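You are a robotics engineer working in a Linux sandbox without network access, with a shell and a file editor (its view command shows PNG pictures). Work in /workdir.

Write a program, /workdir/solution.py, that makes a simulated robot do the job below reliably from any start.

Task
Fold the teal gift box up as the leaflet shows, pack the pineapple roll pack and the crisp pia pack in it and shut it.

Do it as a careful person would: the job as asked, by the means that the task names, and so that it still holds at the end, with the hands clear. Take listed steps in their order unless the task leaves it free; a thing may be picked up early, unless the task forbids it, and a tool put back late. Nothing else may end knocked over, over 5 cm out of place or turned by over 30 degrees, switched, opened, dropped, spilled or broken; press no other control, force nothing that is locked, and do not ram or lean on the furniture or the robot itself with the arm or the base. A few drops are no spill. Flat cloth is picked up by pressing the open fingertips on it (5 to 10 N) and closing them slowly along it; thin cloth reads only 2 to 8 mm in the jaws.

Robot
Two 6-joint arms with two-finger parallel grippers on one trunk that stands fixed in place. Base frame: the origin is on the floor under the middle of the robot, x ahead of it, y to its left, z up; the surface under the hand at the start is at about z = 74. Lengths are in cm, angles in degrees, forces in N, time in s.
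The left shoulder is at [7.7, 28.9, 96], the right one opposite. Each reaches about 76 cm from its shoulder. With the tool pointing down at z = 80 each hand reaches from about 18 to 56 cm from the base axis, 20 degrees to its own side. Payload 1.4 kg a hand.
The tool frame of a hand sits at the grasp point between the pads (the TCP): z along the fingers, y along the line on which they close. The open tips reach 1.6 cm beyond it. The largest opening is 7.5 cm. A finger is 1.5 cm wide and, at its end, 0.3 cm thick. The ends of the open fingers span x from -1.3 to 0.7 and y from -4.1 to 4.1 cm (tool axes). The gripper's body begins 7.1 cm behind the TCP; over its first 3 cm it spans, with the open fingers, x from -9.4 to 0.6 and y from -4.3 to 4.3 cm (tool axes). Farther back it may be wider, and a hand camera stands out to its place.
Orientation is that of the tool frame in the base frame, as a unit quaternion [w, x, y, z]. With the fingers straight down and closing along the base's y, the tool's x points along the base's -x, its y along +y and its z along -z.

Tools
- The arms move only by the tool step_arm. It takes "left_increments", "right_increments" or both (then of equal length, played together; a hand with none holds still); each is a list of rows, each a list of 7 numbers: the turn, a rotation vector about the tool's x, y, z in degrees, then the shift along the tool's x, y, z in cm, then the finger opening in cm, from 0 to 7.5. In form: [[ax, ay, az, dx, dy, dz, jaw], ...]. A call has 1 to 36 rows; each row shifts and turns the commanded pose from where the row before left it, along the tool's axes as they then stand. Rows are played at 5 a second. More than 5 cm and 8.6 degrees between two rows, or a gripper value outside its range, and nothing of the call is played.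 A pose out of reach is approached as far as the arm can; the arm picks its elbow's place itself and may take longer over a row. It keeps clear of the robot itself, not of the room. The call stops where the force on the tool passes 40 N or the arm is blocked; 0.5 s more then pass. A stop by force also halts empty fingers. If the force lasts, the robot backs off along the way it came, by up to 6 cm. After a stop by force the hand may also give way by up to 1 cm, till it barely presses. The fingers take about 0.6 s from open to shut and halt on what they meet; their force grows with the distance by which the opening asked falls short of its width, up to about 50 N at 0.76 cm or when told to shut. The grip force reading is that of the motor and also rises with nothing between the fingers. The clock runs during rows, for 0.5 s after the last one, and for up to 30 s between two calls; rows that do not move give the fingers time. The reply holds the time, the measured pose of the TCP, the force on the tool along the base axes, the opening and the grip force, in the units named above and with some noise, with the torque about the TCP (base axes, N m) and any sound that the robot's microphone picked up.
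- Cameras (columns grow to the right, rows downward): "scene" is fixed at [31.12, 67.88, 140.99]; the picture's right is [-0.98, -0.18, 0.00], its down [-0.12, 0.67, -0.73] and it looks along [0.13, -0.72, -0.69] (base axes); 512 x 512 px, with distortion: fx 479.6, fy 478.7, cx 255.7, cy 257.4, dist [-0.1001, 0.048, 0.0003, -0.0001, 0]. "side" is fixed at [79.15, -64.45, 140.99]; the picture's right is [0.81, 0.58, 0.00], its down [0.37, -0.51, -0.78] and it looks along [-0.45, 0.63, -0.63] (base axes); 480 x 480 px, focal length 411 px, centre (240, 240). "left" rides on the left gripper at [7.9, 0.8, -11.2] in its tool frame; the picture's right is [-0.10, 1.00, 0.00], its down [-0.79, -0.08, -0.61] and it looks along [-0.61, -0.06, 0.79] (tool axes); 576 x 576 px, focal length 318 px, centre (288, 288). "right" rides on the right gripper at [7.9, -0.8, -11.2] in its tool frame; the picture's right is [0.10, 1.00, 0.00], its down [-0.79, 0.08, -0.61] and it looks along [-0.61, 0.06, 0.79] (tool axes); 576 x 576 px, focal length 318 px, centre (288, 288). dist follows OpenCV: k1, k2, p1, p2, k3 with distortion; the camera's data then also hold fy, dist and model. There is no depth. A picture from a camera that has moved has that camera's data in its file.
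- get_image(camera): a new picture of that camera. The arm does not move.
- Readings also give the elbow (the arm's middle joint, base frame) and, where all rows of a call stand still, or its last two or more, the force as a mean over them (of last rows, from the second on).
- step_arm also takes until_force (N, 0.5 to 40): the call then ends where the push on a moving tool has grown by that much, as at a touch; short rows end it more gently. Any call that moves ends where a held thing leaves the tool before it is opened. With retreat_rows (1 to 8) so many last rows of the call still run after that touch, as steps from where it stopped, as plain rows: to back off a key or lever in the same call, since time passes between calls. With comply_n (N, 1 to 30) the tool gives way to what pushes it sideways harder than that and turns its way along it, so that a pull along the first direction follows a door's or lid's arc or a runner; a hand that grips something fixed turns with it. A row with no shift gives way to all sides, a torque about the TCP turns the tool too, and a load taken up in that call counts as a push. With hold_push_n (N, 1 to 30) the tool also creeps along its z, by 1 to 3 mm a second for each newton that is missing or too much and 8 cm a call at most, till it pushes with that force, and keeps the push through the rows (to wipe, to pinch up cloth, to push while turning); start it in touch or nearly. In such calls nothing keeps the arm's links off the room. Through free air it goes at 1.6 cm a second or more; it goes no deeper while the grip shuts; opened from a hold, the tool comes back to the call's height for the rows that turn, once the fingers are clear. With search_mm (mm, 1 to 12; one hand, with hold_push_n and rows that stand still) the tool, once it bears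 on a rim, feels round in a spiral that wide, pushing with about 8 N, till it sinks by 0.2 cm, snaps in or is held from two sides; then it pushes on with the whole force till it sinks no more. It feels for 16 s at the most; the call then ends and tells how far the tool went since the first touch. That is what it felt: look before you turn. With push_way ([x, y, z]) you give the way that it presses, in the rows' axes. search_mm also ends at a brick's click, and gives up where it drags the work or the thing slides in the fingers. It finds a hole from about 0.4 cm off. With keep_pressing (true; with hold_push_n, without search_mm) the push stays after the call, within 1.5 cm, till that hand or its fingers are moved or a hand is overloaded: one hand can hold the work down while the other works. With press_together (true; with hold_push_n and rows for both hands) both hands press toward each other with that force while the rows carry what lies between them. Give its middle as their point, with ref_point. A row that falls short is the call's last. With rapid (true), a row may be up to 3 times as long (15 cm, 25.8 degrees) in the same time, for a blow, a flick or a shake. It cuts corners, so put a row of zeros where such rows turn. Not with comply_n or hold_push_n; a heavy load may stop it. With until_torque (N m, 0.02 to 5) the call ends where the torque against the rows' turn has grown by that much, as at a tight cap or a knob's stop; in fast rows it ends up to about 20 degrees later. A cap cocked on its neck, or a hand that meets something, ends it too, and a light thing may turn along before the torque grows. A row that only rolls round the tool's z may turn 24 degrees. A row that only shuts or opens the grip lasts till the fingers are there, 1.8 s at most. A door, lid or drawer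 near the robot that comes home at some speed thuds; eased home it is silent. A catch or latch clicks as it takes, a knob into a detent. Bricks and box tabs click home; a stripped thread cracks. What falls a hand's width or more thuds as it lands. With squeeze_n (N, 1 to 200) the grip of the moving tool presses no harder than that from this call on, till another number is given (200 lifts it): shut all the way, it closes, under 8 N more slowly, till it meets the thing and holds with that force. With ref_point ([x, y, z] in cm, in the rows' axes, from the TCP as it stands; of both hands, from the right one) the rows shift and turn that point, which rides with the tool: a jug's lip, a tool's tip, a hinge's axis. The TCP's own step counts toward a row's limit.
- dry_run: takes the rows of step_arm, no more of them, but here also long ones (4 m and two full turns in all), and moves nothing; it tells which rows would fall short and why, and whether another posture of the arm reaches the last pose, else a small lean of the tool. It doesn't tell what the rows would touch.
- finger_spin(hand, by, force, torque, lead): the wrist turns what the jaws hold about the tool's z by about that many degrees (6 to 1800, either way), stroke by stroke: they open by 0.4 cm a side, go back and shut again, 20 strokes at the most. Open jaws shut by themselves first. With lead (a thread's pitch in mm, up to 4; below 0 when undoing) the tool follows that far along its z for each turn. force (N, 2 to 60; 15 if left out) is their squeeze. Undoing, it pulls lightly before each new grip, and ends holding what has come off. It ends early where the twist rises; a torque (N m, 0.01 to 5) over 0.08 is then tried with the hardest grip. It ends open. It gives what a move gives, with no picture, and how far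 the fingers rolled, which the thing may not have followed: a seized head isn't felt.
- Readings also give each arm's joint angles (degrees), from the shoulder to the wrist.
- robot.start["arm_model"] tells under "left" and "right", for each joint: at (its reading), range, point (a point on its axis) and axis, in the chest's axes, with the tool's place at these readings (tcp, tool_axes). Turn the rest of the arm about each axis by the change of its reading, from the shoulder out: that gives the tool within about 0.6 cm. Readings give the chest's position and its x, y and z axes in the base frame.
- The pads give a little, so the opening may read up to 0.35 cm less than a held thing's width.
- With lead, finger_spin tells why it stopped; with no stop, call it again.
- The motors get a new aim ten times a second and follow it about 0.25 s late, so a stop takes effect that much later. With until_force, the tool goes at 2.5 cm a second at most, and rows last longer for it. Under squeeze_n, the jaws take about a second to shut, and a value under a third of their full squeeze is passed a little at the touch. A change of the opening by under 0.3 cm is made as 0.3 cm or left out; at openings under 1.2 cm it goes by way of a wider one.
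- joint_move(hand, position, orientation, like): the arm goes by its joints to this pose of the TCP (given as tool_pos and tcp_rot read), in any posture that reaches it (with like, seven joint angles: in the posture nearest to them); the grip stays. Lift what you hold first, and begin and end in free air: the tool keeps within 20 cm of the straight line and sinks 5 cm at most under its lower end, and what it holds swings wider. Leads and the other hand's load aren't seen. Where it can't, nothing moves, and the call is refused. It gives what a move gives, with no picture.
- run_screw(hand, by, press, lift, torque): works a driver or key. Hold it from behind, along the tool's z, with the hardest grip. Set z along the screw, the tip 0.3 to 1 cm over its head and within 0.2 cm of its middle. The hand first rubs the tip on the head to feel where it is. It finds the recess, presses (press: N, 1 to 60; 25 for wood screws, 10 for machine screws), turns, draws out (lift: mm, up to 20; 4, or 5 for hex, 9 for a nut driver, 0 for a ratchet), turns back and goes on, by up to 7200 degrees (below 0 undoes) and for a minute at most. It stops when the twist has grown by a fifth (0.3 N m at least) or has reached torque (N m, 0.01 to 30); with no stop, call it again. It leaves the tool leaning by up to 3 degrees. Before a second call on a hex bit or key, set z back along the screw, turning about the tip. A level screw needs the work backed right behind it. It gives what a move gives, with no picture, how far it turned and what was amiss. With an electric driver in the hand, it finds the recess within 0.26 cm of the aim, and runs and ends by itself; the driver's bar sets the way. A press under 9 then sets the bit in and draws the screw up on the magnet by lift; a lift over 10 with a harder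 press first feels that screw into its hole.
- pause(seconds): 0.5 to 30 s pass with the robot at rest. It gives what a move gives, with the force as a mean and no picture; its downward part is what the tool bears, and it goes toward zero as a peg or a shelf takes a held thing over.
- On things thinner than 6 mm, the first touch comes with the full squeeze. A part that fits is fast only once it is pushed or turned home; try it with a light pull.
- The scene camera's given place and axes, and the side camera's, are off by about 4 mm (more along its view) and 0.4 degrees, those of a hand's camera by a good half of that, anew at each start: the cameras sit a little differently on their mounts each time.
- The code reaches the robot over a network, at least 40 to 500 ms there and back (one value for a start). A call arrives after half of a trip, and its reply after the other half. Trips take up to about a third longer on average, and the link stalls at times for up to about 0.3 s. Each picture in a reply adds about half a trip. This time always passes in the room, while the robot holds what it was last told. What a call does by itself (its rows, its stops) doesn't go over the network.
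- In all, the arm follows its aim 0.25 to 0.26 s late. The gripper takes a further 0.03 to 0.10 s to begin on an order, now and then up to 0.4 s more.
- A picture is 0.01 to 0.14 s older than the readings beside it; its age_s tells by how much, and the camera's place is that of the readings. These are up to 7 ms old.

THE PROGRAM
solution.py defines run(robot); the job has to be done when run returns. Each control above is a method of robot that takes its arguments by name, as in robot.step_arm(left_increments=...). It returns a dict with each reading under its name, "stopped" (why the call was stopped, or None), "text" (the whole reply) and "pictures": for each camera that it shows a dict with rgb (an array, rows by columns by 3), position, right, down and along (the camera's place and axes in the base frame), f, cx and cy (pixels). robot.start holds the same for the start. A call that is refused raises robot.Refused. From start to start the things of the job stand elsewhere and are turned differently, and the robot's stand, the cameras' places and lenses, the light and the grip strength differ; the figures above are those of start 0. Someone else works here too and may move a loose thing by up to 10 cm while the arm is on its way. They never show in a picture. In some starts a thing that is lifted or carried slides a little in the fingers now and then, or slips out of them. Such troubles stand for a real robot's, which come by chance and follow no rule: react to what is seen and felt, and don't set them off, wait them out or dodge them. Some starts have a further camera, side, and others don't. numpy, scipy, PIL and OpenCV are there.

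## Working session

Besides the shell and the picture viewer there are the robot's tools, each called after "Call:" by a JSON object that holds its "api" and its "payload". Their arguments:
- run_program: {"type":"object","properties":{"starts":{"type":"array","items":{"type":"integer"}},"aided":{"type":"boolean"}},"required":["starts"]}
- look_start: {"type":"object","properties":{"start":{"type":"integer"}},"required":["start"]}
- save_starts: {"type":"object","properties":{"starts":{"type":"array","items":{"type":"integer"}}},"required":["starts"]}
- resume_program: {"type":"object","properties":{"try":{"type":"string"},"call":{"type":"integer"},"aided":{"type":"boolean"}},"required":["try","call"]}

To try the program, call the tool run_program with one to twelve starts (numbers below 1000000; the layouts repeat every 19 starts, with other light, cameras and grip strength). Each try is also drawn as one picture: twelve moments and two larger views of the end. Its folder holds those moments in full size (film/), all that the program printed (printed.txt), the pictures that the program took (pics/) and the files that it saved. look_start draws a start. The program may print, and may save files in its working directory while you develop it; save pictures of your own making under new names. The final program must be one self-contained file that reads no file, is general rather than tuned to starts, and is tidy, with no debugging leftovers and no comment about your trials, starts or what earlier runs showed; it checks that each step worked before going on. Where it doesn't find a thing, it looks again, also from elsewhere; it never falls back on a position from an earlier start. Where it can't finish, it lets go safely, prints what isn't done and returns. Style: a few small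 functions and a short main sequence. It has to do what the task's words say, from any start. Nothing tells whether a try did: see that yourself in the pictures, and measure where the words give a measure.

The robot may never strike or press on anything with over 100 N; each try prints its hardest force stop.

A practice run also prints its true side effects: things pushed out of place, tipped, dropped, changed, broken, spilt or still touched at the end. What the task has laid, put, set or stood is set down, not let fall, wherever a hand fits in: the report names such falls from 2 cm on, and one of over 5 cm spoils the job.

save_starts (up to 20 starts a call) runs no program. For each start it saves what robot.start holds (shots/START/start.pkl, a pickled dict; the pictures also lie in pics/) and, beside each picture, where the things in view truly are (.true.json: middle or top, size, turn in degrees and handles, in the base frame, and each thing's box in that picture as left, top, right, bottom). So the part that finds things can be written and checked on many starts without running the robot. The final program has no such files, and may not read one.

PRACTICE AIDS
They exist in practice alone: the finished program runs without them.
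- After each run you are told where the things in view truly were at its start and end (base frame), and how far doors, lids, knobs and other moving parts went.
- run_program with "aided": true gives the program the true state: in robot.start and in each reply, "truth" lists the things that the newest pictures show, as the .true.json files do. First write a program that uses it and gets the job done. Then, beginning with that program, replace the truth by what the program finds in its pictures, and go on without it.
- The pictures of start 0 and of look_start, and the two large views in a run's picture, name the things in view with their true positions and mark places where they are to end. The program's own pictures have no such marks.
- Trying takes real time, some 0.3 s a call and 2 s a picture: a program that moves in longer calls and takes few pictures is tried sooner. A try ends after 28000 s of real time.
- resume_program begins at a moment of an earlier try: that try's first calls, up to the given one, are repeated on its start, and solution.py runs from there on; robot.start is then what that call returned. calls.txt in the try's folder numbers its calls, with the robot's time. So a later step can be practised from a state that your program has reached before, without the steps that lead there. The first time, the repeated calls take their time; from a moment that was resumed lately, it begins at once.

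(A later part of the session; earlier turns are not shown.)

```bash
cd /workdir && cat dev/job.py
```

```text
from sight import *

PACKS = {'yellow': 'pineapple roll pack', 'red': 'crisp pia pack'}
PACK_GRIP = {'yellow': 4.9, 'red': 5.1}
SURVEY = [((-70, 15, -30), (38, 22, 9)), ((-50, 50, -45), (32, 12, 9)), ((-10, 55, -15), (40, 14, 11)),
          ((10, -10, -15), (40, 14, 17)), ((-80, 0, 0), (46, 22, 17)), ((-80, 50, 45), (42, 20, 13))]

EAR_WAYS = {  # x, y, z, heading, pitch, lean
    'back': [(9.7, 12.4, 3.3, -90, 60, 20), (6.3, 12.3, 3.3, -90, 60, 18), (4, 11.5, 3.1, -88, 58, 13), (2.5, 10, 2.8, -77, 53, 9),
             (2.2, 8.2, 2.7, -65, 50, 5), (2.5, 6.4, 2.5, -55, 50, 5), (3.4, 5.2, 2.2, -45, 50, 5)],
    'front': [(-9, 12.2, 1.3, -90, 48, 22), (-5.6, 12.2, 1.3, -90, 48, 22), (-4, 11.6, 1.8, -90, 48, 18), (-2.9, 10.2, 2.6, -90, 50, 10),
              (-2.6, 8.3, 2.9, -90, 50, 3), (-3, 6.4, 2.7, -90, 50, 0), (-4, 5.1, 2.3, -90, 50, 0)]}
SIDE_RISE = [  # y, z, lean, opening, inward force, upward force
    (17.2, 3.3, 45, 0, .8, .5), (15.8, 5.6, 45, 0, .6, .6), (13.8, 7.5, 42, 3.5, .7, .5), (11.4, 8.8, 42, 6, .8, .2),
    (8.6, 9.3, 42, 6.5, 1, -.2), (6.25, 9.05, 42, 6.5, 1.2, -.8)]
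SIDE_CATCH = [(10.6, 12, 45, 7.5, 0, 0), (10.2, 8.3, 45, 7.5, 0, 0), (7.2, 8.5, 45, 7.5, .5, .5), (5.6, 9.3, 44, 7.3, 1.2, .3)]
SIDE_ROLL = [(5.1, 8.3, 38, 6, 1.1, -1.6), (4.25, 7.1, 28, 5.6, .4, -2), (3.8, 5.4, 18, 5.3, -.3, -2.2), (4.15, 3.35, 8, 4.65, 0, -2),
             (4.85, 2.15, 3, 3.9, 0, -1.5), (5.7, 1.6, 0, 3, 0, -1)]
LATCHED = {'outer': 89.6, 'top': 81, 'inner': 98.5, 'front ear': 90, 'back ear': 90}
SPRUNG = {'outer': 51, 'top': 40, 'inner': 70}
WING_WAY = [  # x, y, heading, lean
    (8.6, 11.1, -90, 0), (5.6, 11.1, -90, 0), (3.7, 10.6, -85, 5), (2.6, 9.3, -75, 5),
    (2.4, 7.4, -65, 5), (2.7, 5.6, -55, 5), (3.3, 4.7, -50, 5), (4.15, 4.1, -45, 5)]


def sided(hand, point, heading, pitch, lean=0, aside=0.):
    """A pose that is given for the left hand, mirrored for the right."""
    return hand_at(np.multiply(point, (1, hand.sign, 1)), attitude(hand.sign * heading, pitch, hand.sign * lean), hand.sign * aside)


def pinch(hand, x, y, slant, off=0.):
    """The tool pose, on the flat blank, that takes a panel by its faces from the hand's side and the blank's end."""
    end, out, cosine, sine = np.sign(x) * EX, hand.sign * EY, np.cos(np.radians(slant)), np.sin(np.radians(slant))
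    along, across = -cosine * end - sine * out, cosine * out - sine * end
    return hand_at((x, hand.sign * y, CARD / 2 + off), np.c_[across, np.cross(along, across), along])


def crease(length, angle):
    """The moment in N cm that bends a crease of this length to an angle."""
    return .022 * length * min(angle, .37 * angle + 8.2)


def easiest(hand, options, poses):
    """The first option whose poses the arm reaches with ease, or else the one that it reaches best."""
    return max(options, key=lambda option: min(5, *map(hand.leeway, poses(option))))


def rest_pose(hand):
    return sided(hand, (34, 25, TABLE + 23), -65, 35)


def withdraw(*hands):
    play({hand: hand.plan(moved(hand.goal, z=max(TABLE + 15 - hand.goal[2, 3], 0)), rest_pose(hand), jaw=[hand.jaw, OPEN], step=4, rest=3)
          for hand in hands}, squeeze_n=200)
    for hand in hands:
        if hand.astray:
            hand.realign()


def clamp(hand, panel, squeeze):
    hand.grip(0, squeeze)
    if not .08 < hand.width < 1:
        raise Trouble(f'the {panel} is not between the fingers')


def back_off(hand):
    """Let go where the hand stands and leave along the fingers."""
    hand.rebase()
    here = hand.goal
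    for pose in here, moved(here @ frame(origin=-4 * EZ), z=2):
        with suppress(Trouble):
            hand.move(pose, jaw=min(hand.width + 1.5, OPEN), rest=3)
    with suppress(Trouble):
        withdraw(hand)


def insist(box, task, done, action, *hands, tries=4):
    """Repeat an action of these hands until the pictures show that it has worked."""
    for _ in range(tries):
        if done():
            return
        try:
            action(box, *hands)
        except Trouble as trouble:
            print(f'Trouble while trying to {task}: {trouble}')
            for hand in hands:
                back_off(hand)
            box.look({name: max(angle, -5) for name, angle in box.folds.items() if abs(angle) > 8}, loose=1.5)
    if not done():
        raise Trouble(f'could not {task}')


def survey(box, *hands):
    """Find the blank, and learn from pictures of it where the hands and cameras truly are."""
    first = [box.view(camera, picture) for camera, picture in box.robot.start['pictures'].items()]
    play({hand: hand.plan(rest_pose(hand), jaw=OPEN, step=4, rest=3) for hand in hands})
    box.photograph()
    for side in box.hands:
        box.mounts[side] = finger_mount([view for view in first + box.views if view.camera == side], box.given_mounts[side])
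    box.state[:3] = 38, 0, 0
    box.search(first + box.views, 25, 180)
    box.look(loose=1.5, creep=0, reaches=(40, 25, 16, 10, 6, 4, 3))
    if not box.fits():
        raise Trouble('the blank is not to be seen')
    middle = np.clip(apply(box.pose, 5 * EX)[1], -9, 9)
    for angles, point in SURVEY:
        play({hand: hand.plan(moved(sided(hand, point, *angles), y=middle, z=TABLE), step=4, rest=5) for hand in hands})
        box.look(loose=0, creep=0, reaches=(25, 16, 10, 6, 4, 3), cameras=box.hands)
        box.calibrate_hands()
    box.calibrate_hands(final=True)
    withdraw(*hands)


def seek_pack(box, colour):
    """Where a pack lies on the table. If it does not show, the hands look for it on their sides."""
    for point in None, (36, 32, 18), (48, 28, 18), (28, 42, 18):
        if point:
            play({hand: hand.plan(moved(sided(hand, point, 0, 15), z=TABLE), step=4, rest=3) for hand in box.hands.values()})
        box.photograph()
        pack = find_pack(box.views, colour)
        if pack is not None:
            return pack
    raise Trouble(f'the {PACKS[colour]} is not to be seen')


def pack_grip(pack, height, pitch=31, lean=0):
    return pack @ hand_at((np.interp(pitch, (-20, 0), (1.5, -1.4)), 0, height), attitude(0, pitch, lean))


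def grip_gently(hand, width):
    """Close to a set width. The fingers go by whole millimetres, and would go on if they then stood wider than asked."""
    for aim in width, width - .1:
        hand.grip(5.8, rest=2)
        hand.grip(hand.width - round(hand.width - aim, 1) + .038, rest=2)
        if hand.squeeze > .4:
            return True
    return False


def take_pack(box, hand, colour, pack, leans):
    """Grip a pack across its width, at the first pitch and lean that the arm reaches. Gives the tool's pose on the pack."""
    for _ in range(4):
        grips = [(end, lean) for lean in leans for end in (pack, pack @ frame(turn(EZ, 180)))]
        pack, lean = easiest(hand, grips, lambda grip: [pack_grip(grip[0], z, *grip[1]) for z in (.5, 9)])
        hand.move(moved(hand.goal, z=max(TABLE + 10 - hand.goal[2, 3], 0)), pack_grip(pack, 10, *lean), pack_grip(pack, 4, *lean), jaw=OPEN, squeeze=200)
        hand.settle(.2, 2)
        box.photograph([hand.side])
        seen = fit_pack(box.views, colour, pack)
        if seen is not None and gap(seen, pack)[0] < 2 and gap(seen, pack)[1] < 15:
            hand.move(pack_grip(seen, 3.5, *lean), pack_grip(seen, .5, *lean), step=1.5)
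            hand.settle(.3, 1)
            if grip_gently(hand, PACK_GRIP[colour]):
                return hand_at(apply(np.linalg.inv(seen), hand.tip()) * (1, 0, 1), attitude(0, *lean))
            hand.grip(OPEN)
        hand.move(pack_grip(pack, 12, *lean))
        pack = seek_pack(box, colour)
    raise Trouble(f'cannot grip the {PACKS[colour]}')


def park_packs(box, left, right):
    """Lay the packs to either side, out of the way of the folding."""
    packs = {colour: seek_pack(box, colour) for colour in PACKS}
    for hand, colour in zip((right, left), sorted(packs, key=lambda colour: packs[colour][1, 3])):
        spot = place(38, 40 * hand.sign, 0)

        def parked():
            packs[colour] = seek_pack(box, colour)
            return gap(packs[colour], spot)[0] < 2.5 and abs(packs[colour][1, 0]) < .4

        def park(box, hand):
            grasp = take_pack(box, hand, colour, packs[colour], [(pitch, lean) for lean in (0, 12, -12) for pitch in (31, 15, 42, 0, -10, -20)])
            hand.move(moved(hand.goal, z=1.4), moved(spot @ grasp, z=1.4))
            hand.move(moved(spot @ grasp, z=-.1), step=.5, push=-EZ)
            hand.grip(OPEN)
            withdraw(hand)

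        insist(box, f'lay the {PACKS[colour]} aside', parked, park, hand)


def shift_blank(box, *hands):
    """Draw the flat blank square before the robot, with the fingertips as pegs in the notches behind the back ears."""
    def peg(hand, pose, y, z):
        point = apply(pose, (12.3 + .4 * (y - 9), hand.sign * y, z))
        ahead, aside, _ = point - hand.pivots[0]
        return hand_at(point, attitude(np.degrees(np.arctan2(aside, ahead)), np.interp(np.hypot(ahead, aside), (38, 60), (22, 46))))

    def skim(hand, pose, y):
        """A fingertip that is pushed ahead would dig in, so it goes a little higher."""
        way = (peg(hand, pose, y, 0) - hand.goal)[:2, 3]
        ahead = way @ hand.goal[:2, 2] / np.linalg.norm(way) / np.linalg.norm(hand.goal[:2, 2])
        return hand.plan(peg(hand, pose, y, lift[hand] + .35 * max(ahead, 0)), step=.7)

    play({hand: hand.plan(peg(hand, box.pose, 11, 8), jaw=0, rest=3) for hand in hands})
    box.look()
    start, lift = box.pose, dict.fromkeys(hands, -.2)
    goal = place(np.clip(min(apply(start, [(12.2, 8.7, 0), (12.2, -8.7, 0)])[:, 0]) - 12.7, 28.5, 35), 0, 0)
    play({hand: hand.plan(peg(hand, start, 11, 6), peg(hand, start, 11, 1.2))
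          + hand.plan(peg(hand, start, 11, -.5), step=.4, rest=3) for hand in hands})
    for hand in hands:
        hand.level(TABLE)
    length = max(gap(peg(hand, start, 8.7, 0), peg(hand, goal, 8.7, 0))[0] for hand in hands)
    for stop in [(start, 9.9)] + [(blend(start, goal, share), 8.7) for share in np.linspace(0, 1 + .5 / length, int(length / 1.5) + 2)]:
        play({hand: skim(hand, *stop) for hand in hands})
        for hand in hands:
            lift[hand] = max(lift[hand] + .8 * (TABLE + .12 - hand.tip()[2]) + .2 * max(hand.lag() - 1.2, 0), -.6)
    play({hand: hand.plan(peg(hand, goal, 9.5, .8), peg(hand, goal, 10.5, 8), rest=3) for hand in hands})
    withdraw(*hands)
    box.look(dict(x=goal[0, 3], y=0, yaw=0))


def pry(box, hand, flap, edge, out, heading, pitch, top, least):
    """Lift a flat flap to a height: one finger stands behind its crease while the other draws its edge up."""
    side, foot = np.sign(turn(EZ, heading) @ EY @ out), np.array([*edge, CARD]) + out * (.7 - OPEN)
    pitch = easiest(hand, pitch + np.arange(0, 16, 5),
                    lambda pitch: [box.pose @ hand_at(foot, attitude(heading, pitch, side * lift), -side * 3.4) for lift in (-6, top)])

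    def at(z, lift, width=OPEN):
        return box.pose @ hand_at(foot + z * EZ, attitude(heading, pitch, side * lift), -side * width / 2)

    def lever(box, hand):
        hand.move(at(7, -1.5), jaw=OPEN, squeeze=200, rest=3)
        box.look()
        hand.move(at(5, -1.5), at(1.2, -1.5))
        hand.settle()
        hand.move(at(.1, -1.5), at(0, -1.5), push=[-3 * EZ, -25 * EZ], step=.5)
        hand.move(at(0, 1.5, 6.8), push=-25 * EZ, jaw=0, swing=.5, squeeze=4)
        hand.move(at(0, top, 6.7), push=-25 * EZ, swing=3, squeeze=8)
        hand.move(at(.2, top, 6.6), at(2, top), at(8, top / 2), jaw=OPEN, squeeze=200, rest=3)
        box.look({flap: max(box[flap], 14)})

    insist(box, f'lift the {flap} flap', lambda: box.height(flap) > least, lever, hand, tries=6)
    withdraw(hand)


def pry_front(box):
    hand = box.hands['left' if box['yaw'] > 4 else 'right']
    pry(box, hand, 'front', (-11.85, 3.5 * hand.sign), -EX, -90 * hand.sign, 15, 38, 1.7)


def set_up(box, left, right):
    """Bring the blank within reach. If its front may then overhang the table, that is lifted first."""
    box.look(creep=0)
    if box['x'] > 37:
        pry_front(box)
    insist(box, 'slide the blank into place', lambda: 27.5 < box['x'] < 36.3 and abs(box['y']) < 2.5 and abs(box['yaw']) < 7,
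           shift_blank, left, right, tries=6)


def lift_back(box, hand, helper):
    """Slip a finger under the raised wing and lift the lid, and the back wall with it, while the helper holds the base."""
    def at(wall, y, x=15.75, z=-.1, lid=0):
        return box.pose @ hand_at(apply(panel_pose('lid', {'back': wall, 'lid': lid}), (x, y, z)), attitude(0, max(10 - wall / 5, 0), -55))

    def hold(z):
        return box.pose @ hand_at((-1.8, -4, z), attitude(80, 30))

    helper.move(hold(7), hold(1.3), jaw=6)
    helper.settle(.4, 1)
    helper.move(hold(.4), hold(.2), push=[-3 * EZ, -13 * EZ], step=.5, rest=3)
    box.look()
    hand.move(at(0, 13.2, 16.25, 7.3), at(0, 13.2, 16.25, 1.3), jaw=0)
    hand.move(at(0, 13, 16.25, .4), step=.5)
    hand.settle()
    hand.move(at(0, 11, 16.25, .4), at(0, 9.8, 16.25, 1.15), at(0, 8.5, 15.95, .85), at(0, 7.2, z=.45), push=-2 * EY, step=.5)
    walls = 8, 15, 22, 32, 42, 55, 68, 80, 92
    forces = [turn(EY, -wall) @ EZ * (crease(16, wall) + 9 * np.cos(np.radians(wall))) / 9.9 - 2 * EY for wall in walls]
    hand.move(*[at(wall, 6.8, lid=wall / 7) for wall in walls], push=forces, step=1)
    hand.settle(.6, 1)
    hand.move(at(75, 6.8), at(55, 7), at(38, 7.3), at(36, 10, z=-.85), at(36, 14, z=-.85))
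    helper.move(hold(.6), hold(7))
    withdraw(hand, helper)
    box.look({'back': 40, 'left wing': 20})


def lid_grip(hand, pose, wall, y=5.5, off=0., slant=63):
    return pose @ panel_pose('lid', {'back': wall}) @ pinch(hand, 17.2, y, slant, off)


def carry(box, hand, x, within=(1.3, 5)):
    """Slide the box by its lid until it stands square at this distance before the robot."""
    def at(pose, wall, *where):
        return hand_at(apply(lid_grip(hand, pose, wall, *where), TIP), lid_grip(hand, pose, max(wall, 60), slant=58 if x > 40 else 66)[:3, :3])

    def slide(box, hand):
        wall = box['back'] + .45 * box['lid']
        lift = .09 * max(60 - wall, 0)
        hand.move(at(box.pose, wall, 13.5, 1), jaw=6.5, squeeze=200)
        hand.move(at(box.pose, wall, 5.5, 1), at(box.pose, wall, 5.5, lift), step=1.5)
        hand.settle(.3, 1)
        clamp(hand, 'lid', 40)
        hand.move(at(goal, 88 if x > 40 else wall, 5.5, lift), step=1)
        hand.settle(.2, 2)
        hand.grip(6.5)
        hand.move(at(goal, wall + 3), at(goal, wall + 3, 13.5), step=1.5)
        withdraw(hand)
        box.look({'x': x, 'y': 0, 'yaw': 0, 'back': wall, 'left wing': 12, 'lid': 2})

    goal = place(x, 0, 0)
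    insist(box, 'move the box into reach', lambda: np.less(gap(box.pose, goal), within).all(), slide, hand)


def lift_flaps(box, left, right):
    """Get every panel that has to be taken hold of off the table."""
    def lift(box, *hands):
        pry(box, left, 'left wing', (18.3, 12.35), EY, 0, 30, 38, .65)
< truncated lines 306-348 >
...ave, 4, bent=-5), moved(at(leave, 6, bent=-5), z=5))
    withdraw(hand)
    box.look({wall: leave})


def raise_walls(box, left, right):
    insist(box, 'stand the back wall up', lambda: box['back'] > 70,
           lambda box, hand: twist_wall(box, hand, 'back', pinch(hand, 9.35, 11.2, 58), 18, 76, 82), right)
    carry(box, left, 42.7)
    insist(box, 'stand the front wall up', lambda: box['front'] > 62,
           lambda box, hand: twist_wall(box, hand, 'front', pinch(hand, -9.45, 11.8, 61), 15, 85, 70), right)


def lean_lid(box, hand, wall):
    hand.move(moved(lid_grip(hand, box.pose, wall), z=-.1), push=-5 * EZ, step=.5)
    hand.settle(.35, 1)
    box.look({'back': wall})


def hold_lid(box, hand, wall):
    """Pinch the standing lid and press the box to the table with it."""
    now = max(box['back'], 74)
    hand.move(lid_grip(hand, box.pose, now, 14, .5), jaw=6, squeeze=200)
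    hand.move(lid_grip(hand, box.pose, now, 5.5, .3), lid_grip(hand, box.pose, now), step=1.5)
    hand.settle(.3, 1)
    clamp(hand, 'lid', 50)
    lean_lid(box, hand, wall)


def let_slip(box, hand):
    """Open a pinch and leave to the side."""
    hand.move(hand.goal, rest=2)
    hand.grip(4.5)
    hand.move(moved(hand.goal, *8.5 * hand.sign * box.pose[:3, 1] + EZ))
    withdraw(hand)


def sweep_ear(box, hand, wall):
    """Push an ear in and far over with the fingertips, so that it stays in."""
    way = [box.pose @ sided(hand, stop[:3], *stop[3:]) for stop in EAR_WAYS[wall]]
    inward = -EX if wall == 'back' else EX
    forces = [crease(5.5, angle) / 4.3 * turn(EZ, -angle * hand.sign * inward[0]) @ inward for angle in (0, 10, 35, 60, 90, 120, 150)]
    hand.move(moved(way[0], y=4 * hand.sign, z=5), way[0], jaw=0, squeeze=200)
    hand.settle(.3, 1)
    hand.move(*way[:5], push=forces[:5], step=1)
    hand.settle(.4, 1)
    hand.move(*way[5:], push=forces[5:], step=1)
    hand.settle(.2, 2)
    box.robot.pause(seconds=2)
    hand.move(*way[5:2:-1], box.pose @ sided(hand, (-1.5 * inward[0], 12, 9), -80, 45), step=1, rest=3)
    box.look({f'{hand.side} {wall} ear': 80, wall: box[wall]})


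def nudge_front(box, hand):
    """Push the front wall upright again."""
    def at(x, z):
        return box.pose @ sided(hand, (x, 5, z), -90, 35, 12)

    hand.move(at(-10.5, 10), at(-10, 4), jaw=0)
    hand.move(at(-6.6, 4), step=1, push=EX)
    hand.settle(.3, 1)
    hand.move(at(-8.5, 4.2), at(-9, 10), step=.8, rest=3)
    box.look({'front': 86})


def fold_ears(box, left, right):
    def open_ears():
        return [wall for wall in EAR_WAYS if box[f'{hand.side} {wall} ear'] < 62]

    def sweep(box, hand, helper):
        carry(box, left, 42.5, (2.2, 6))
        hold_lid(box, helper, 81)
        for wall in open_ears():
            sweep_ear(box, hand, wall)
        withdraw(hand)
        let_slip(box, helper)
        box.look()
        for wall in EAR_WAYS:
            box.measure(f'{hand.side} {wall} ear')

    for hand, helper in (right, left), (left, right):
        insist(box, f'fold the {hand.side} ears in', lambda: not open_ears(), sweep, hand, helper, tries=3)


def of_side(hand, folds):
    return {f'{hand.side} {part}': angle for part, angle in folds.items()}


def side_pose(box, hand, y, z, lean, jaw=0, *_):
    """The pose across a side of the box, with the inner fingertip at this place."""
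    deep = np.interp(z, (1.5, 4.6), (1, 0)) * (y < 9)
    return box.pose @ sided(hand, (-2.1 + .8 * deep, y, z), 0, np.interp(y, (14, 19.5), (36 - 5 * deep, 20)), -lean, -jaw / 2)


def press_tabs(box, hand, squeeze, lean):
    """Pinch a rolled side at its foot and shear it, so that its tabs go down into their slots."""
    hand.move(side_pose(box, hand, 7.8, 1.6, 0), jaw=0, squeeze=squeeze, rest=8)
    if not .4 < hand.width < 2:
        raise Trouble('the side is not between the fingers')
    hand.move(side_pose(box, hand, 8, 1.5, -lean), push=-8 * EZ, swing=2.5, rest=5)
    hand.move(side_pose(box, hand, 8, 1.7, 2 - lean), rest=2)
    hand.move(hand.goal, side_pose(box, hand, 7.7, 1.8, 0), jaw=3, swing=4)


def roll_side(box, hand, helper):
    """Sweep a side up, or catch it if it has sprung back, roll it over the ears between the fingers, and latch it."""
    def at(*stop):
        return side_pose(box, hand, *stop)

    def follow(way, step):
        hand.move(*[at(*stop) for stop in way], jaw=[stop[3] for stop in way], push=[(0, -hand.sign * stop[4], stop[5]) for stop in way], step=step)
        if hand.lag() > 2:
            raise Trouble('the side has jammed')

    hold_lid(box, helper, 88 if box.fixed else 81)
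    if not box.fixed:
        nudge_front(box, hand)
        insist(box, 'push the front wall upright', lambda: box['front'] > 83, nudge_front, hand, tries=2)
    if box[hand.side + ' top'] + box[hand.side + ' inner'] < 65:
        hand.move(moved(at(22.3, 9, 45), x=-3), at(22.3, 5, 45), at(22.3, .9, 45), jaw=0, squeeze=200)
        hand.settle(.2, 2)
        hand.move(at(21.5, .45, 45), at(20.3, .45, 45), at(19.6, 1.1, 45), at(18.6, 1.8, 45), step=.5)
        follow(SIDE_RISE, 1)
        box.look(of_side(hand, {'outer': 88, 'top': 10, 'inner': 32}))
    else:
        hand.move(moved(at(12, 14, 45, OPEN), x=-3), jaw=OPEN, squeeze=200)
        follow(SIDE_CATCH, 1)
    lean_lid(box, helper, 90)
    follow(SIDE_ROLL, .7)
    hand.settle(.3, 1)
    box.look(of_side(hand, LATCHED))
    for squeeze, lean in (32, 15), (30, 20), (26, 24), (40, 26):
        if hand.clicks < 2:
            press_tabs(box, hand, squeeze, lean)
    withdraw(hand)
    let_slip(box, helper)
    box.look(of_side(hand, LATCHED if hand.clicks else SPRUNG))


def fold_sides(box, left, right):
    for hand, helper in (left, right), (right, left):
        carry(box, left, 42.5, (2.2, 6))
        hand.clicks = helper.clicks = 0
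        insist(box, f'latch the {hand.side} side', lambda: hand.clicks > 1, roll_side, hand, helper, tries=3)
        box.fix(of_side(hand, LATCHED))
    box.fix({'front': 89.5, 'back': 89.6})


def put_pack(box, colour, level):
    """Set a pack down in the box, lengthwise and against the back wall, which leaves room for the tuck flap."""
    def at(x, y, z):
        return box.pose @ moved(grasp, x, hand.sign * y, z)

    pack = seek_pack(box, colour)
    hand = box.hands['left' if pack[1, 3] > box['y'] else 'right']
    grasp = take_pack(box, hand, colour, pack, [(31, 0), (24, 0)])
    if not box.holds(hand.goal):
        hand.move(moved(hand.goal, z=2), at(-2, 18, 3), at(-2, 16, 8.5), at(-2, 4, 8.5), step=2.5, rest=0)
    hand.move(at(0, 0, 7.6), step=2.5)
    hand.settle(.2, 2)
    box.look()
    held = fit_pack(box.views, colour, hand.true_pose() @ np.linalg.inv(grasp), freedom=[0])
    if held is not None:
        grasp = blend(grasp, np.linalg.inv(held) @ hand.true_pose(), .6)
    elif hand.squeeze < .3:
        raise Trouble(f'the {PACKS[colour]} has slipped out of the fingers')
    hand.move(at(.1, 0, 7.2), at(.1, 0, level + 1.3), step=1)
    hand.move(at(.8, 0, level + .3), at(.8, 0, level - .1), step=.4, push=[EX, EX - EZ])
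    hand.settle(.4, 1)
    hand.grip(6.4)
    hand.move(at(.4, 0, 7), at(-3, 0, 11), at(-3, 16, 13))
    withdraw(hand)
    box.look()


def fill(box, left, right):
    def packed():
        pack = fit_pack(box.views, colour, moved(box.pose, z=level), least=.3)
        return pack is not None and gap(pack, moved(box.pose, z=level))[0] < 2.6

    carry(box, left, 40.4)
    box.filled = True
    for colour, level in zip(PACKS, (CARD, CARD + 1.8)):
        insist(box, f'put the {PACKS[colour]} in', packed, lambda box, *hands: put_pack(box, colour, level), left, right)


def on_tuck(box, grip, lid, tuck):
    """The pose of a grip on the tuck flap. The hand follows the flap's turn only as far as the wrist allows."""
    def at(lid, tuck):
        return box.pose @ panel_pose('tuck', {'back': 89.6, 'lid': lid, 'tuck': tuck}) @ grip

    return hand_at(apply(at(lid, tuck), TIP), at(0, min(lid + tuck, 105))[:3, :3])


def hold_tuck(box, hand, grip, jaw):
    """Pinch the top of the lid and press the box to the table with it."""
    pose = on_tuck(box, grip, box['lid'], box['tuck'])
    hand.move(moved(pose, -4, 13 * hand.sign), moved(pose, *6 * hand.sign * box.pose[:3, 1]), jaw=jaw, squeeze=200, rest=3)
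    hand.settle(.4, 1)
    hand.move(pose, step=1.5)
    hand.settle(.3, 1)
    clamp(hand, 'tuck flap', 50)
    hand.move(moved(hand.goal, z=-.1), push=-4 * EZ, rest=3)
    box.look()


def sweep_wing(box, hand, helper):
    """Push a wing in and hold it far over, so that it stays in."""
    def at(x, y, heading, lean):
        return box.pose @ sided(hand, (x, y, 11.8), heading, 57, lean)

    hold_tuck(box, helper, pinch(helper, 25.4, 4.3, 50), 5)
    way = [at(*stop) for stop in WING_WAY]
    forces = [crease(10.7, angle) / 4 * turn(EZ, hand.sign * angle) @ -EX for angle in (0, 10, 35, 60, 90, 120, 138, 155)]
    hand.move(at(3, 17, -90, 0), at(8.6, 15.5, -90, 0), way[0], jaw=0, squeeze=200)
    hand.settle(.3, 1)
    hand.move(*way[:5], push=forces[:5], step=1)
    hand.settle(.3, 1)
    hand.move(*way[5:], push=forces[5:], step=1)
    hand.settle(.2, 2)
    box.robot.pause(seconds=15)
    hand.move(*way[6:3:-1], at(-.5, 8, -70, 5), at(-1, 15, -80, 0), step=1)
    withdraw(hand)
    let_slip(box, helper)
    box.look({hand.side + ' wing': 92})
    box.measure(hand.side + ' wing')


def fold_wings(box, left, right):
    for hand, helper in (right, left), (left, right):
        insist(box, f'fold the {hand.side} wing in', lambda: box[hand.side + ' wing'] > 83, sweep_wing, hand, helper, tries=3)


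def bend_tuck(box, hand, lid):
    """Hold the lid at an angle by its tuck flap, and turn the flap until it points below level."""
    way = np.linspace((box['lid'], box['tuck']), (lid, 105 - lid), 11)
    grip = easiest(hand, [pinch(hand, 26.2, 4.8, slant) for slant in range(70, 106, 4)], lambda grip: [on_tuck(box, grip, *stop) for stop in way[::5]])
    hold_tuck(box, hand, grip, 3.4)
    hand.move(*[moved(on_tuck(box, grip, *stop), z=-.1) for stop in way[1:]], push=-2.5 * EZ, step=2, rest=3)
    hand.settle(.3, 1)
    box.robot.pause(seconds=5)


def lid_point(panel, x, lid, tuck=0, off=.1):
    return apply(panel_pose(panel, {'back': 89.6, 'lid': lid, 'tuck': tuck}), (x, 2, -off))


def tucked(box):
    return box['lid'] > 63 and box['tuck'] > 74


def back_up(box, hand):
    """Set the fingertips against the back of the box, so that it cannot slide away."""
    def at(x, y, z):
        return box.pose @ sided(hand, (x, y, z), -87, 48, -16)

    hand.move(at(8.5, 17, 9), at(8.5, 1.2, 3.3), jaw=0, squeeze=200)
    hand.move(at(6.3, 1.2, 3.3), step=.5)
    hand.settle(.5, 1)
    box.look()


def astride(box, lid, tuck, jaw=4.4, off=.1):
    """The pose with one fingertip on the tuck flap and the other behind the lid."""
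    point = lid_point('tuck', np.interp(tuck, (90, 112), (27.2, 26.9)), lid, tuck, off)
    return box.pose @ hand_at(point, attitude(-90, 52, np.interp(lid, (12, 69), (-8, 29))), -jaw / 2)


def catch_tuck(box, hand, helper):
    """Set a fingertip on the tuck flap. If that still points upward, the helper bends it for the finger. Gives both angles."""
    box.look()
    box.measure('tuck')
    lid, tuck = box['lid'], box['tuck']
    upward = lid + tuck < 88
    if upward:
        lid, tuck = 1 + lid / 3, 103 - lid / 3
        bend_tuck(box, helper, lid)
    hand.move(moved(astride(box, lid, tuck, 5.8, 2), -3, 13, 2), astride(box, lid, tuck, 5.8, 1.2), jaw=5.8, squeeze=200, step=2)
    hand.settle(.25, 2)
    if upward:
        hand.move(astride(box, lid, tuck, 5.8, -.1), step=.4, push=(.8, 0, -3), rest=3)
        helper.move(moved(helper.goal, z=.5), jaw=1.6, rest=3)
        helper.move(helper.goal @ frame(origin=-5 * EZ), step=.7)
        withdraw(helper)
        return lid, tuck
    hand.move(astride(box, lid, tuck, 5.8), astride(box, lid + 8, tuck + 5, 5.8), step=.4, push=-EZ, rest=3)
    return lid + 8, tuck + 5


def guide_tuck(box, hand, helper):
    """Lower the lid between two fingertips: one on the lid, and one that holds the tuck flap in behind the front wall."""
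    lid, tuck = catch_tuck(box, hand, helper)
    stages = [(lid + 10, 117)] + [stage for stage in ((35, 117), (54, 117), (69, 114)) if stage[0] > lid + 10]
    for number, stage in enumerate(stages):
        if stage[0] > 42 and helper.jaw:
            back_up(box, helper)
        way, jaws = np.linspace((lid, tuck), stage, 4)[1:], [hand.jaw, min(hand.jaw, 5), 4.4]
        lid, tuck = stage
        hand.move(*[astride(box, *stop, jaw) for stop, jaw in zip(way, jaws)], jaw=jaws,
                  push=[-3 * turn(EY, -.7 * angle) @ EZ for angle in way[:, 0]], step=.4, rest=3)
        hand.settle(.35, 2)
        if number == 0:
            box.robot.pause(seconds=15)
        box.look({'lid': lid, 'tuck': tuck})
        box.measure('tuck')
        if box['tuck'] < 80 or abs(box['lid'] - lid) > 22:
            raise Trouble('the tuck flap has slipped from the finger')


def shut_lid(box, hand, helper):
    """Lead the tuck flap in and press the lid home."""
    def at(lid, lean=-10, jaw=6., off=.1):
        return box.pose @ hand_at(lid_point('lid', 19.3, lid, off=off), attitude(-90, 52, lean), jaw / 2)

    if tucked(box):
        hand.move(at(box['lid'], -20, off=6), at(box['lid'], -20, off=1), jaw=6, squeeze=200)
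    else:
        guide_tuck(box, hand, helper)
        hand.move(at(73, 20, 4.4), at(78, 7, 5.2), jaw=[4.4, 5.2], push=-3 * EZ, step=.3, swing=3, rest=3)
        box.look({'lid': 77, 'tuck': 95})
    if tucked(box):
        hand.move(at(max(box['lid'], 84), -5), at(91), jaw=6, push=[-5 * EZ, -8 * EZ], step=.4, swing=3)
        hand.settle(.2, 1)
        box.robot.pause(seconds=20)
    hand.move(moved(hand.goal, z=2), moved(hand.goal, z=7), step=1)
    helper.move(moved(helper.goal, x=2), moved(helper.goal, 2, 14 * helper.sign, 5))
    withdraw(hand, helper)
    box.look({'lid': 88, 'tuck': 90} if tucked(box) else {'lid': 50, 'tuck': 62})


def close_box(box, left, right):
    insist(box, 'shut the lid', lambda: box['lid'] > 86, shut_lid, left, right, tries=3)


STEPS = [(survey, 'find the blank'), (park_packs, 'lay the packs aside'), (set_up, 'slide the blank into place'),
         (lift_flaps, 'lift the flaps'), (raise_walls, 'stand the front and back walls up'), (fold_ears, 'fold the ears in'),
         (fold_sides, 'roll the sides over'), (fill, 'put the packs in'), (fold_wings, 'fold the wings in'), (close_box, 'shut the box')]


def run(robot):
    left = Hand(robot, 'left')
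    hands = left, left.other
    box = Box(robot, hands)
    for number, (step, _) in enumerate(STEPS):
        try:
            step(box, *hands)
        except (Trouble, robot.Refused) as trouble:
            for hand in hands:
                back_off(hand)
            print(f'Stopped: {trouble}. Not done:', ', '.join(task for _, task in STEPS[number:]))
            return
    print('The box is folded, packed and shut.')
```

```bash
cd /workdir && cat dev/core.py
```

```text
import re
from contextlib import suppress

import cv2
import numpy as np
from scipy.optimize import lsq_linear
from scipy.spatial.transform import Rotation

TABLE = 74.0
JOINTS = [0, 1, 3, 4, 5, 6]
STICTION = np.array([.42, .95, .88, .9, .7, .75])
SAG = np.array([0, -.15, -.17, 0, 0, 0])
STIFFNESS = np.array([75, 75, 75, 11, 10, 10.])
DOWN = np.diag([-1., 1, -1])
TIP = np.array([.6, 0, 1.3])
BULK = np.array([(7.9, 0, -11.2, 19.4), (0, 0, 0, 20.8)]  # points of the hand, each with the least x that clears the trunk
                + [(x, y, z, least) for x, z, least in ((0, 1, 17), (0, -7, 18.9), (-9.4, -8, 18.9)) for y in (-4.2, 4.2)])
OPEN = 7.5
EX, EY, EZ = np.eye(3)


class Trouble(Exception):
    """A step cannot be carried on."""


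def turn(axis, degrees):
    return cv2.Rodrigues(np.radians(degrees) * np.asarray(axis, float))[0]


def turn_vector(rotation):
    return np.degrees(Rotation.from_matrix(rotation).as_rotvec())


def frame(rotation=np.eye(3), origin=(0, 0, 0)):
    pose = np.eye(4)
    pose[:3, :3], pose[:3, 3] = rotation, origin
    return pose


def moved(pose, x=0., y=0., z=0.):
    return frame(origin=(x, y, z)) @ pose


def apply(pose, points):
    return np.asarray(points, float) @ pose[:3, :3].T + pose[:3, 3]


def gap(a, b):
    """Distance and angle between two poses."""
    cosine = (np.trace(a[:3, :3].T @ b[:3, :3]) - 1) / 2
    return np.linalg.norm(a[:3, 3] - b[:3, 3]), np.degrees(np.arccos(np.clip(cosine, -1, 1)))


def blend(a, b, share):
    twist = turn_vector(a[:3, :3].T @ b[:3, :3])
    return frame(a[:3, :3] @ turn(twist, share), a[:3, 3] + share * (b[:3, 3] - a[:3, 3]))


def attitude(heading, pitch=25, lean=0):
    """Fingers down, tilted to point along the heading by pitch and to its left by lean."""
    return turn(EZ, heading) @ turn(EX, lean) @ turn(EY, -pitch) @ DOWN


def hand_at(point, rotation, aside=0.):
    """The tool pose that puts the fingertip, or a point aside of it, at a point."""
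    return frame(rotation, np.asarray(point, float) - rotation @ (TIP + aside * EY))


class Arm:
    """Kinematics of one arm, its calibration and what it was last told."""

    def __init__(self, start, side):
        chest, model = np.array(start['chest position']), start['arm_model'][side]
        self.side, self.sign = side, 1 if side == 'left' else -1
        self.zero = np.array(model['at'])[JOINTS]
        self.low, self.high = (np.array(model['range'])[JOINTS] + [3, -3]).T
        self.low[2] = 22
        self.pivots = np.array(model['point'])[JOINTS] + chest
        axes = np.array(model['axis'])[JOINTS]
        self.axes = axes / np.linalg.norm(axes, axis=1)[:, None]
        self.home = frame(Rotation.from_matrix(np.array(model['tool_axes']).T).as_matrix(), model['tcp'] + chest)
        self.error, self.levelled = np.zeros(9), 0.
        self.jaw = OPEN
        self.read(start)
        self.sent = self.reading
        self.rebase()

    def chain(self, joints):
        link, axes, pivots = np.eye(4), [], []
        for axis, pivot, angle in zip(self.axes, self.pivots, joints - self.zero):
            axes.append(link[:3, :3] @ axis)
            pivots.append(apply(link, pivot))
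            rotation = turn(axis, angle)
            link = link @ frame(rotation, pivot - rotation @ pivot)
        return link @ self.home, np.array(axes), np.array(pivots)

    def invert(self, pose, joints, offset=0):
        limits = np.array([self.low, self.high]) + offset
        joints = np.clip(joints, *limits)
        for stride in 30 * .8 ** np.arange(25):
            now, axes, pivots = self.chain(joints)
            miss = np.r_[pose[:3, 3] - now[:3, 3], 7 * np.radians(turn_vector(pose[:3, :3] @ now[:3, :3].T))]
            if np.linalg.norm(miss) < .005:
                break
            slope = np.r_[np.cross(axes, now[:3, 3] - pivots).T, 7 * axes.T]
            joints = joints + lsq_linear(np.radians(slope), miss, np.clip(limits - joints, -stride, stride), 'bvls').x
        return joints, np.linalg.norm(miss)

    def droop(self, joints):
        """How far the hand's weight bends the wrist beyond its reading."""
        pose, axes, pivots = self.chain(joints)
        return .09 * np.cross(apply(pose, (-2, 0, -14)) - pivots[3], -EZ) @ axes[3] * np.eye(6)[3]

    def true_pose(self, joints=None, error=None):
        joints = self.joints if joints is None else joints
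        error = self.error if error is None else error
        return frame(origin=error[6:]) @ self.chain(joints + error[:6] + self.droop(joints))[0]

    def solve(self, pose, near):
        """The joint readings at which the tool truly has this pose, and by how much they miss it."""
        offset = self.error[:6] + self.droop(near)
        joints, miss = self.invert(frame(origin=-self.error[6:]) @ pose, near + offset, offset)
        return joints - self.error[:6] - self.droop(joints - offset), miss

    def leeway(self, pose):
        """The degrees left to the nearest joint's stop at a pose; below zero where it is out of reach or too near the trunk."""
        joints, miss = self.solve(pose, self.solve(pose, self.zero)[0])
        return min(*joints - self.low, *self.high - joints, 4 * self.room(joints)) - 8 * miss

    def room(self, joints):
        """How far hand, camera and wrist stay clear of the trunk."""
        pose, _, pivots = self.chain(joints)
        x, y, z = apply(pose, BULK[:, :3]).T
        return min(*x - BULK[:, 3] + np.maximum(np.abs(y) - 46, 0) + 4.8 * (z > 88.5), pivots[3, 0] - 19.9)

    def read(self, reply):
        w, x, y, z = reply[self.side + '_tcp_rot']
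        self.reading = frame(Rotation.from_quat([x, y, z, w]).as_matrix(), reply[self.side + '_tool_pos'])
        self.joints = self.invert(self.reading, np.array(reply[self.side + '_joint angles'])[JOINTS])[0]
        self.width, self.squeeze = reply[self.side + '_width'], reply[self.side + '_gripper_force']

    def rebase(self):
        """Carry on from where the arm stands."""
        self.aim, self.goal = self.joints, self.true_pose()
        self.drag, self.trim, self.push = np.zeros(6), np.zeros(6), np.zeros(3)

    def order(self):
        """The pose to command so that the soft joints come to their aim against friction and load."""
        pose, axes, pivots = self.chain(self.aim)
        torque = np.cross(axes, (apply(pose, TIP) - pivots) / 100) @ self.push
        joints = self.aim + self.drag + self.trim + SAG + np.degrees(torque / STIFFNESS)
        return moved(self.chain(joints)[0], x=max(-self.room(joints), 0))

    def orders(self, count=1):
        return count * [(self.order(), float(self.jaw))]

    def rows(self, pose, jaw):
        """Rows from the last commanded pose to this one."""
        start, self.sent = self.sent, pose
        distance, angle = gap(start, pose)
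        count = int(max(distance / 4.8, angle / 8.3)) + 1
        twist, shift = turn_vector(start[:3, :3].T @ pose[:3, :3]) / count, (pose[:3, 3] - start[:3, 3]) / count
        return [[*twist.tolist(), *(shift @ start[:3, :3] @ turn(twist, i)).tolist(), jaw] for i in range(count)]

    def links(self):
        """Points along the arm from the shoulder to the wrist."""
        pivots = self.chain(self.joints)[2]
        return np.vstack([np.linspace(pivots[i], pivots[i + 1], 7) for i in (1, 2)])

    def tip(self, aside=0.):
        return apply(self.true_pose(), TIP + aside * EY)

    def lag(self):
        return np.linalg.norm(self.tip() - apply(self.true_pose(self.aim), TIP))

    def level(self, height):
        """Correct the calibration by a touch: the fingertip stands at this height."""
        total = np.clip(self.levelled + height - self.tip()[2], -.35, .35)
        self.error[8] += total - self.levelled
        self.levelled = total
        self.goal = self.true_pose(self.aim)


class Hand(Arm):
    """An arm that moves."""

    def __init__(self, robot, side, other=None):
        super().__init__(robot.start, side)
        self.robot, self.clicks, self.astray = robot, 0, False
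        self.other = other or Hand(robot, 'right' if side == 'left' else 'left', self)

    def plan(self, *poses, jaw=None, push=(0, 0, 0), step=3., swing=7., rest=1):
        """Orders through the poses, with an opening and a force to exert: one for all poses or one for each."""
        pushes = np.broadcast_to(np.asarray(push, float), (len(poses), 3))
        jaws = np.broadcast_to(self.jaw if jaw is None else jaw, len(poses))
        way, aim, goal, force, opening = [], self.aim, self.goal, self.push, jaws[0]
        for pose, wanted, width in zip(poses, pushes, jaws):
            distance, angle = gap(goal, pose)
            travel = np.abs(self.solve(pose, aim)[0] - aim).max()
            count = int(max(distance / step, angle / swing, travel / step / 3.5, np.linalg.norm(wanted - force) / (4 if wanted.any() else 9))) + 1
            for share in np.arange(1, count + 1) / count:
                aim, miss = self.solve(blend(goal, pose, share), aim)
                if miss > 6:
                    raise Trouble(f'the {self.side} hand cannot reach {np.round(pose[:3, 3])}')
                way.append((aim, force + share * (wanted - force), opening + share * (width - opening)))
            goal, force, opening = pose, wanted, width
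        self.goal, orders = goal, []
        for aim, self.push, self.jaw in way:
            self.drag = np.clip(self.drag + 10 * (aim - self.aim), -STICTION, STICTION)
            self.aim, self.trim = aim, self.trim * .7
            orders += self.orders()
        return orders + self.orders(rest)

    def move(self, *poses, squeeze=None, **how):
        play({self: self.plan(*poses, **how)}, **({'squeeze_n': squeeze} if squeeze else {}))

    def settle(self, within=.15, tries=3, limit=2.):
        """Correct what friction and load have left of the way to the goal."""
        for _ in range(tries):
            if self.lag() < within:
                break
            if self.lag() > 5:
                raise Trouble(f'the {self.side} hand is caught')
            miss = self.aim - self.joints
            off = np.abs(miss) > [.08, .1, .1, .2, .2, .3]
            onward = miss * self.drag > .5 * np.abs(miss) * STICTION
            self.trim = np.clip(self.trim + off * miss * np.where(onward, 1, .4), -limit * 20 / STIFFNESS ** .6, limit * 20 / STIFFNESS ** .6)
            self.drag = np.where(off, np.sign(miss) * STICTION, self.drag)
            play({self: self.orders(2)})

    def grip(self, jaw, squeeze=200, rest=4):
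        self.jaw = jaw
        play({self: self.orders(rest)}, squeeze_n=squeeze)

    def realign(self):
        """A row that falls short shifts the pose from which the rows count. This sets it again, in free air."""
        self.sent = self.order()
        x, y, z, w = Rotation.from_matrix(self.sent[:3, :3]).as_quat()
        with suppress(self.robot.Refused):
            self.read(self.robot.joint_move(hand=self.side, position=self.sent[:3, 3].tolist(), orientation=[w, x, y, z],
                                            like=np.insert(self.aim, 2, 0).tolist()))
            self.astray = False


def play(plans, **options):
    """Play the orders of one hand or of both together."""
    robot, done, length = next(iter(plans)).robot, 0, max(map(len, plans.values()))
    while done < length:
        rows, owners, before = {hand: [] for hand in plans}, [], {hand: hand.sent for hand in plans}
        while done < length and len(owners) < 33:
            new = {hand: hand.rows(*orders[min(done, len(orders) - 1)]) for hand, orders in plans.items()}
            count = max(map(len, new.values()))
            for hand in plans:
                rows[hand] += new[hand] + (count - len(new[hand])) * [[0.] * 6 + new[hand][-1][6:]]
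            done += 1
            owners += count * [done]
        try:
            reply = robot.step_arm(**{hand.side + '_increments': rows[hand] for hand in plans}, **options)
        except robot.Refused as refusal:
            for hand in plans:
                hand.sent = before[hand]
            raise Trouble(str(refusal))
        lost = re.search(r'row (\d+).*held thing left', reply['stopped'] or '')
        short = re.search(r'short by ([\d.]+) cm and ([\d.]+) degrees', reply['text'])
        for hand in plans:
            hand.read(reply)
            hand.astray |= bool(short)
            if reply['stopped']:
                hand.sent = hand.reading
        hand.clicks = hand.other.clicks = hand.clicks + reply['text'].count('click')
        if reply['stopped'] and hand.other not in plans:
            hand.other.read(reply)
            hand.other.sent = hand.other.reading
            play({hand.other: hand.other.orders()})
        if lost:
            done = owners[int(lost[1]) - 1]
        elif reply['stopped'] or short and (float(short[1]) > .3 or float(short[2]) > 8):
            raise Trouble(reply['stopped'] or f'the arm fell {short[0]}')
```

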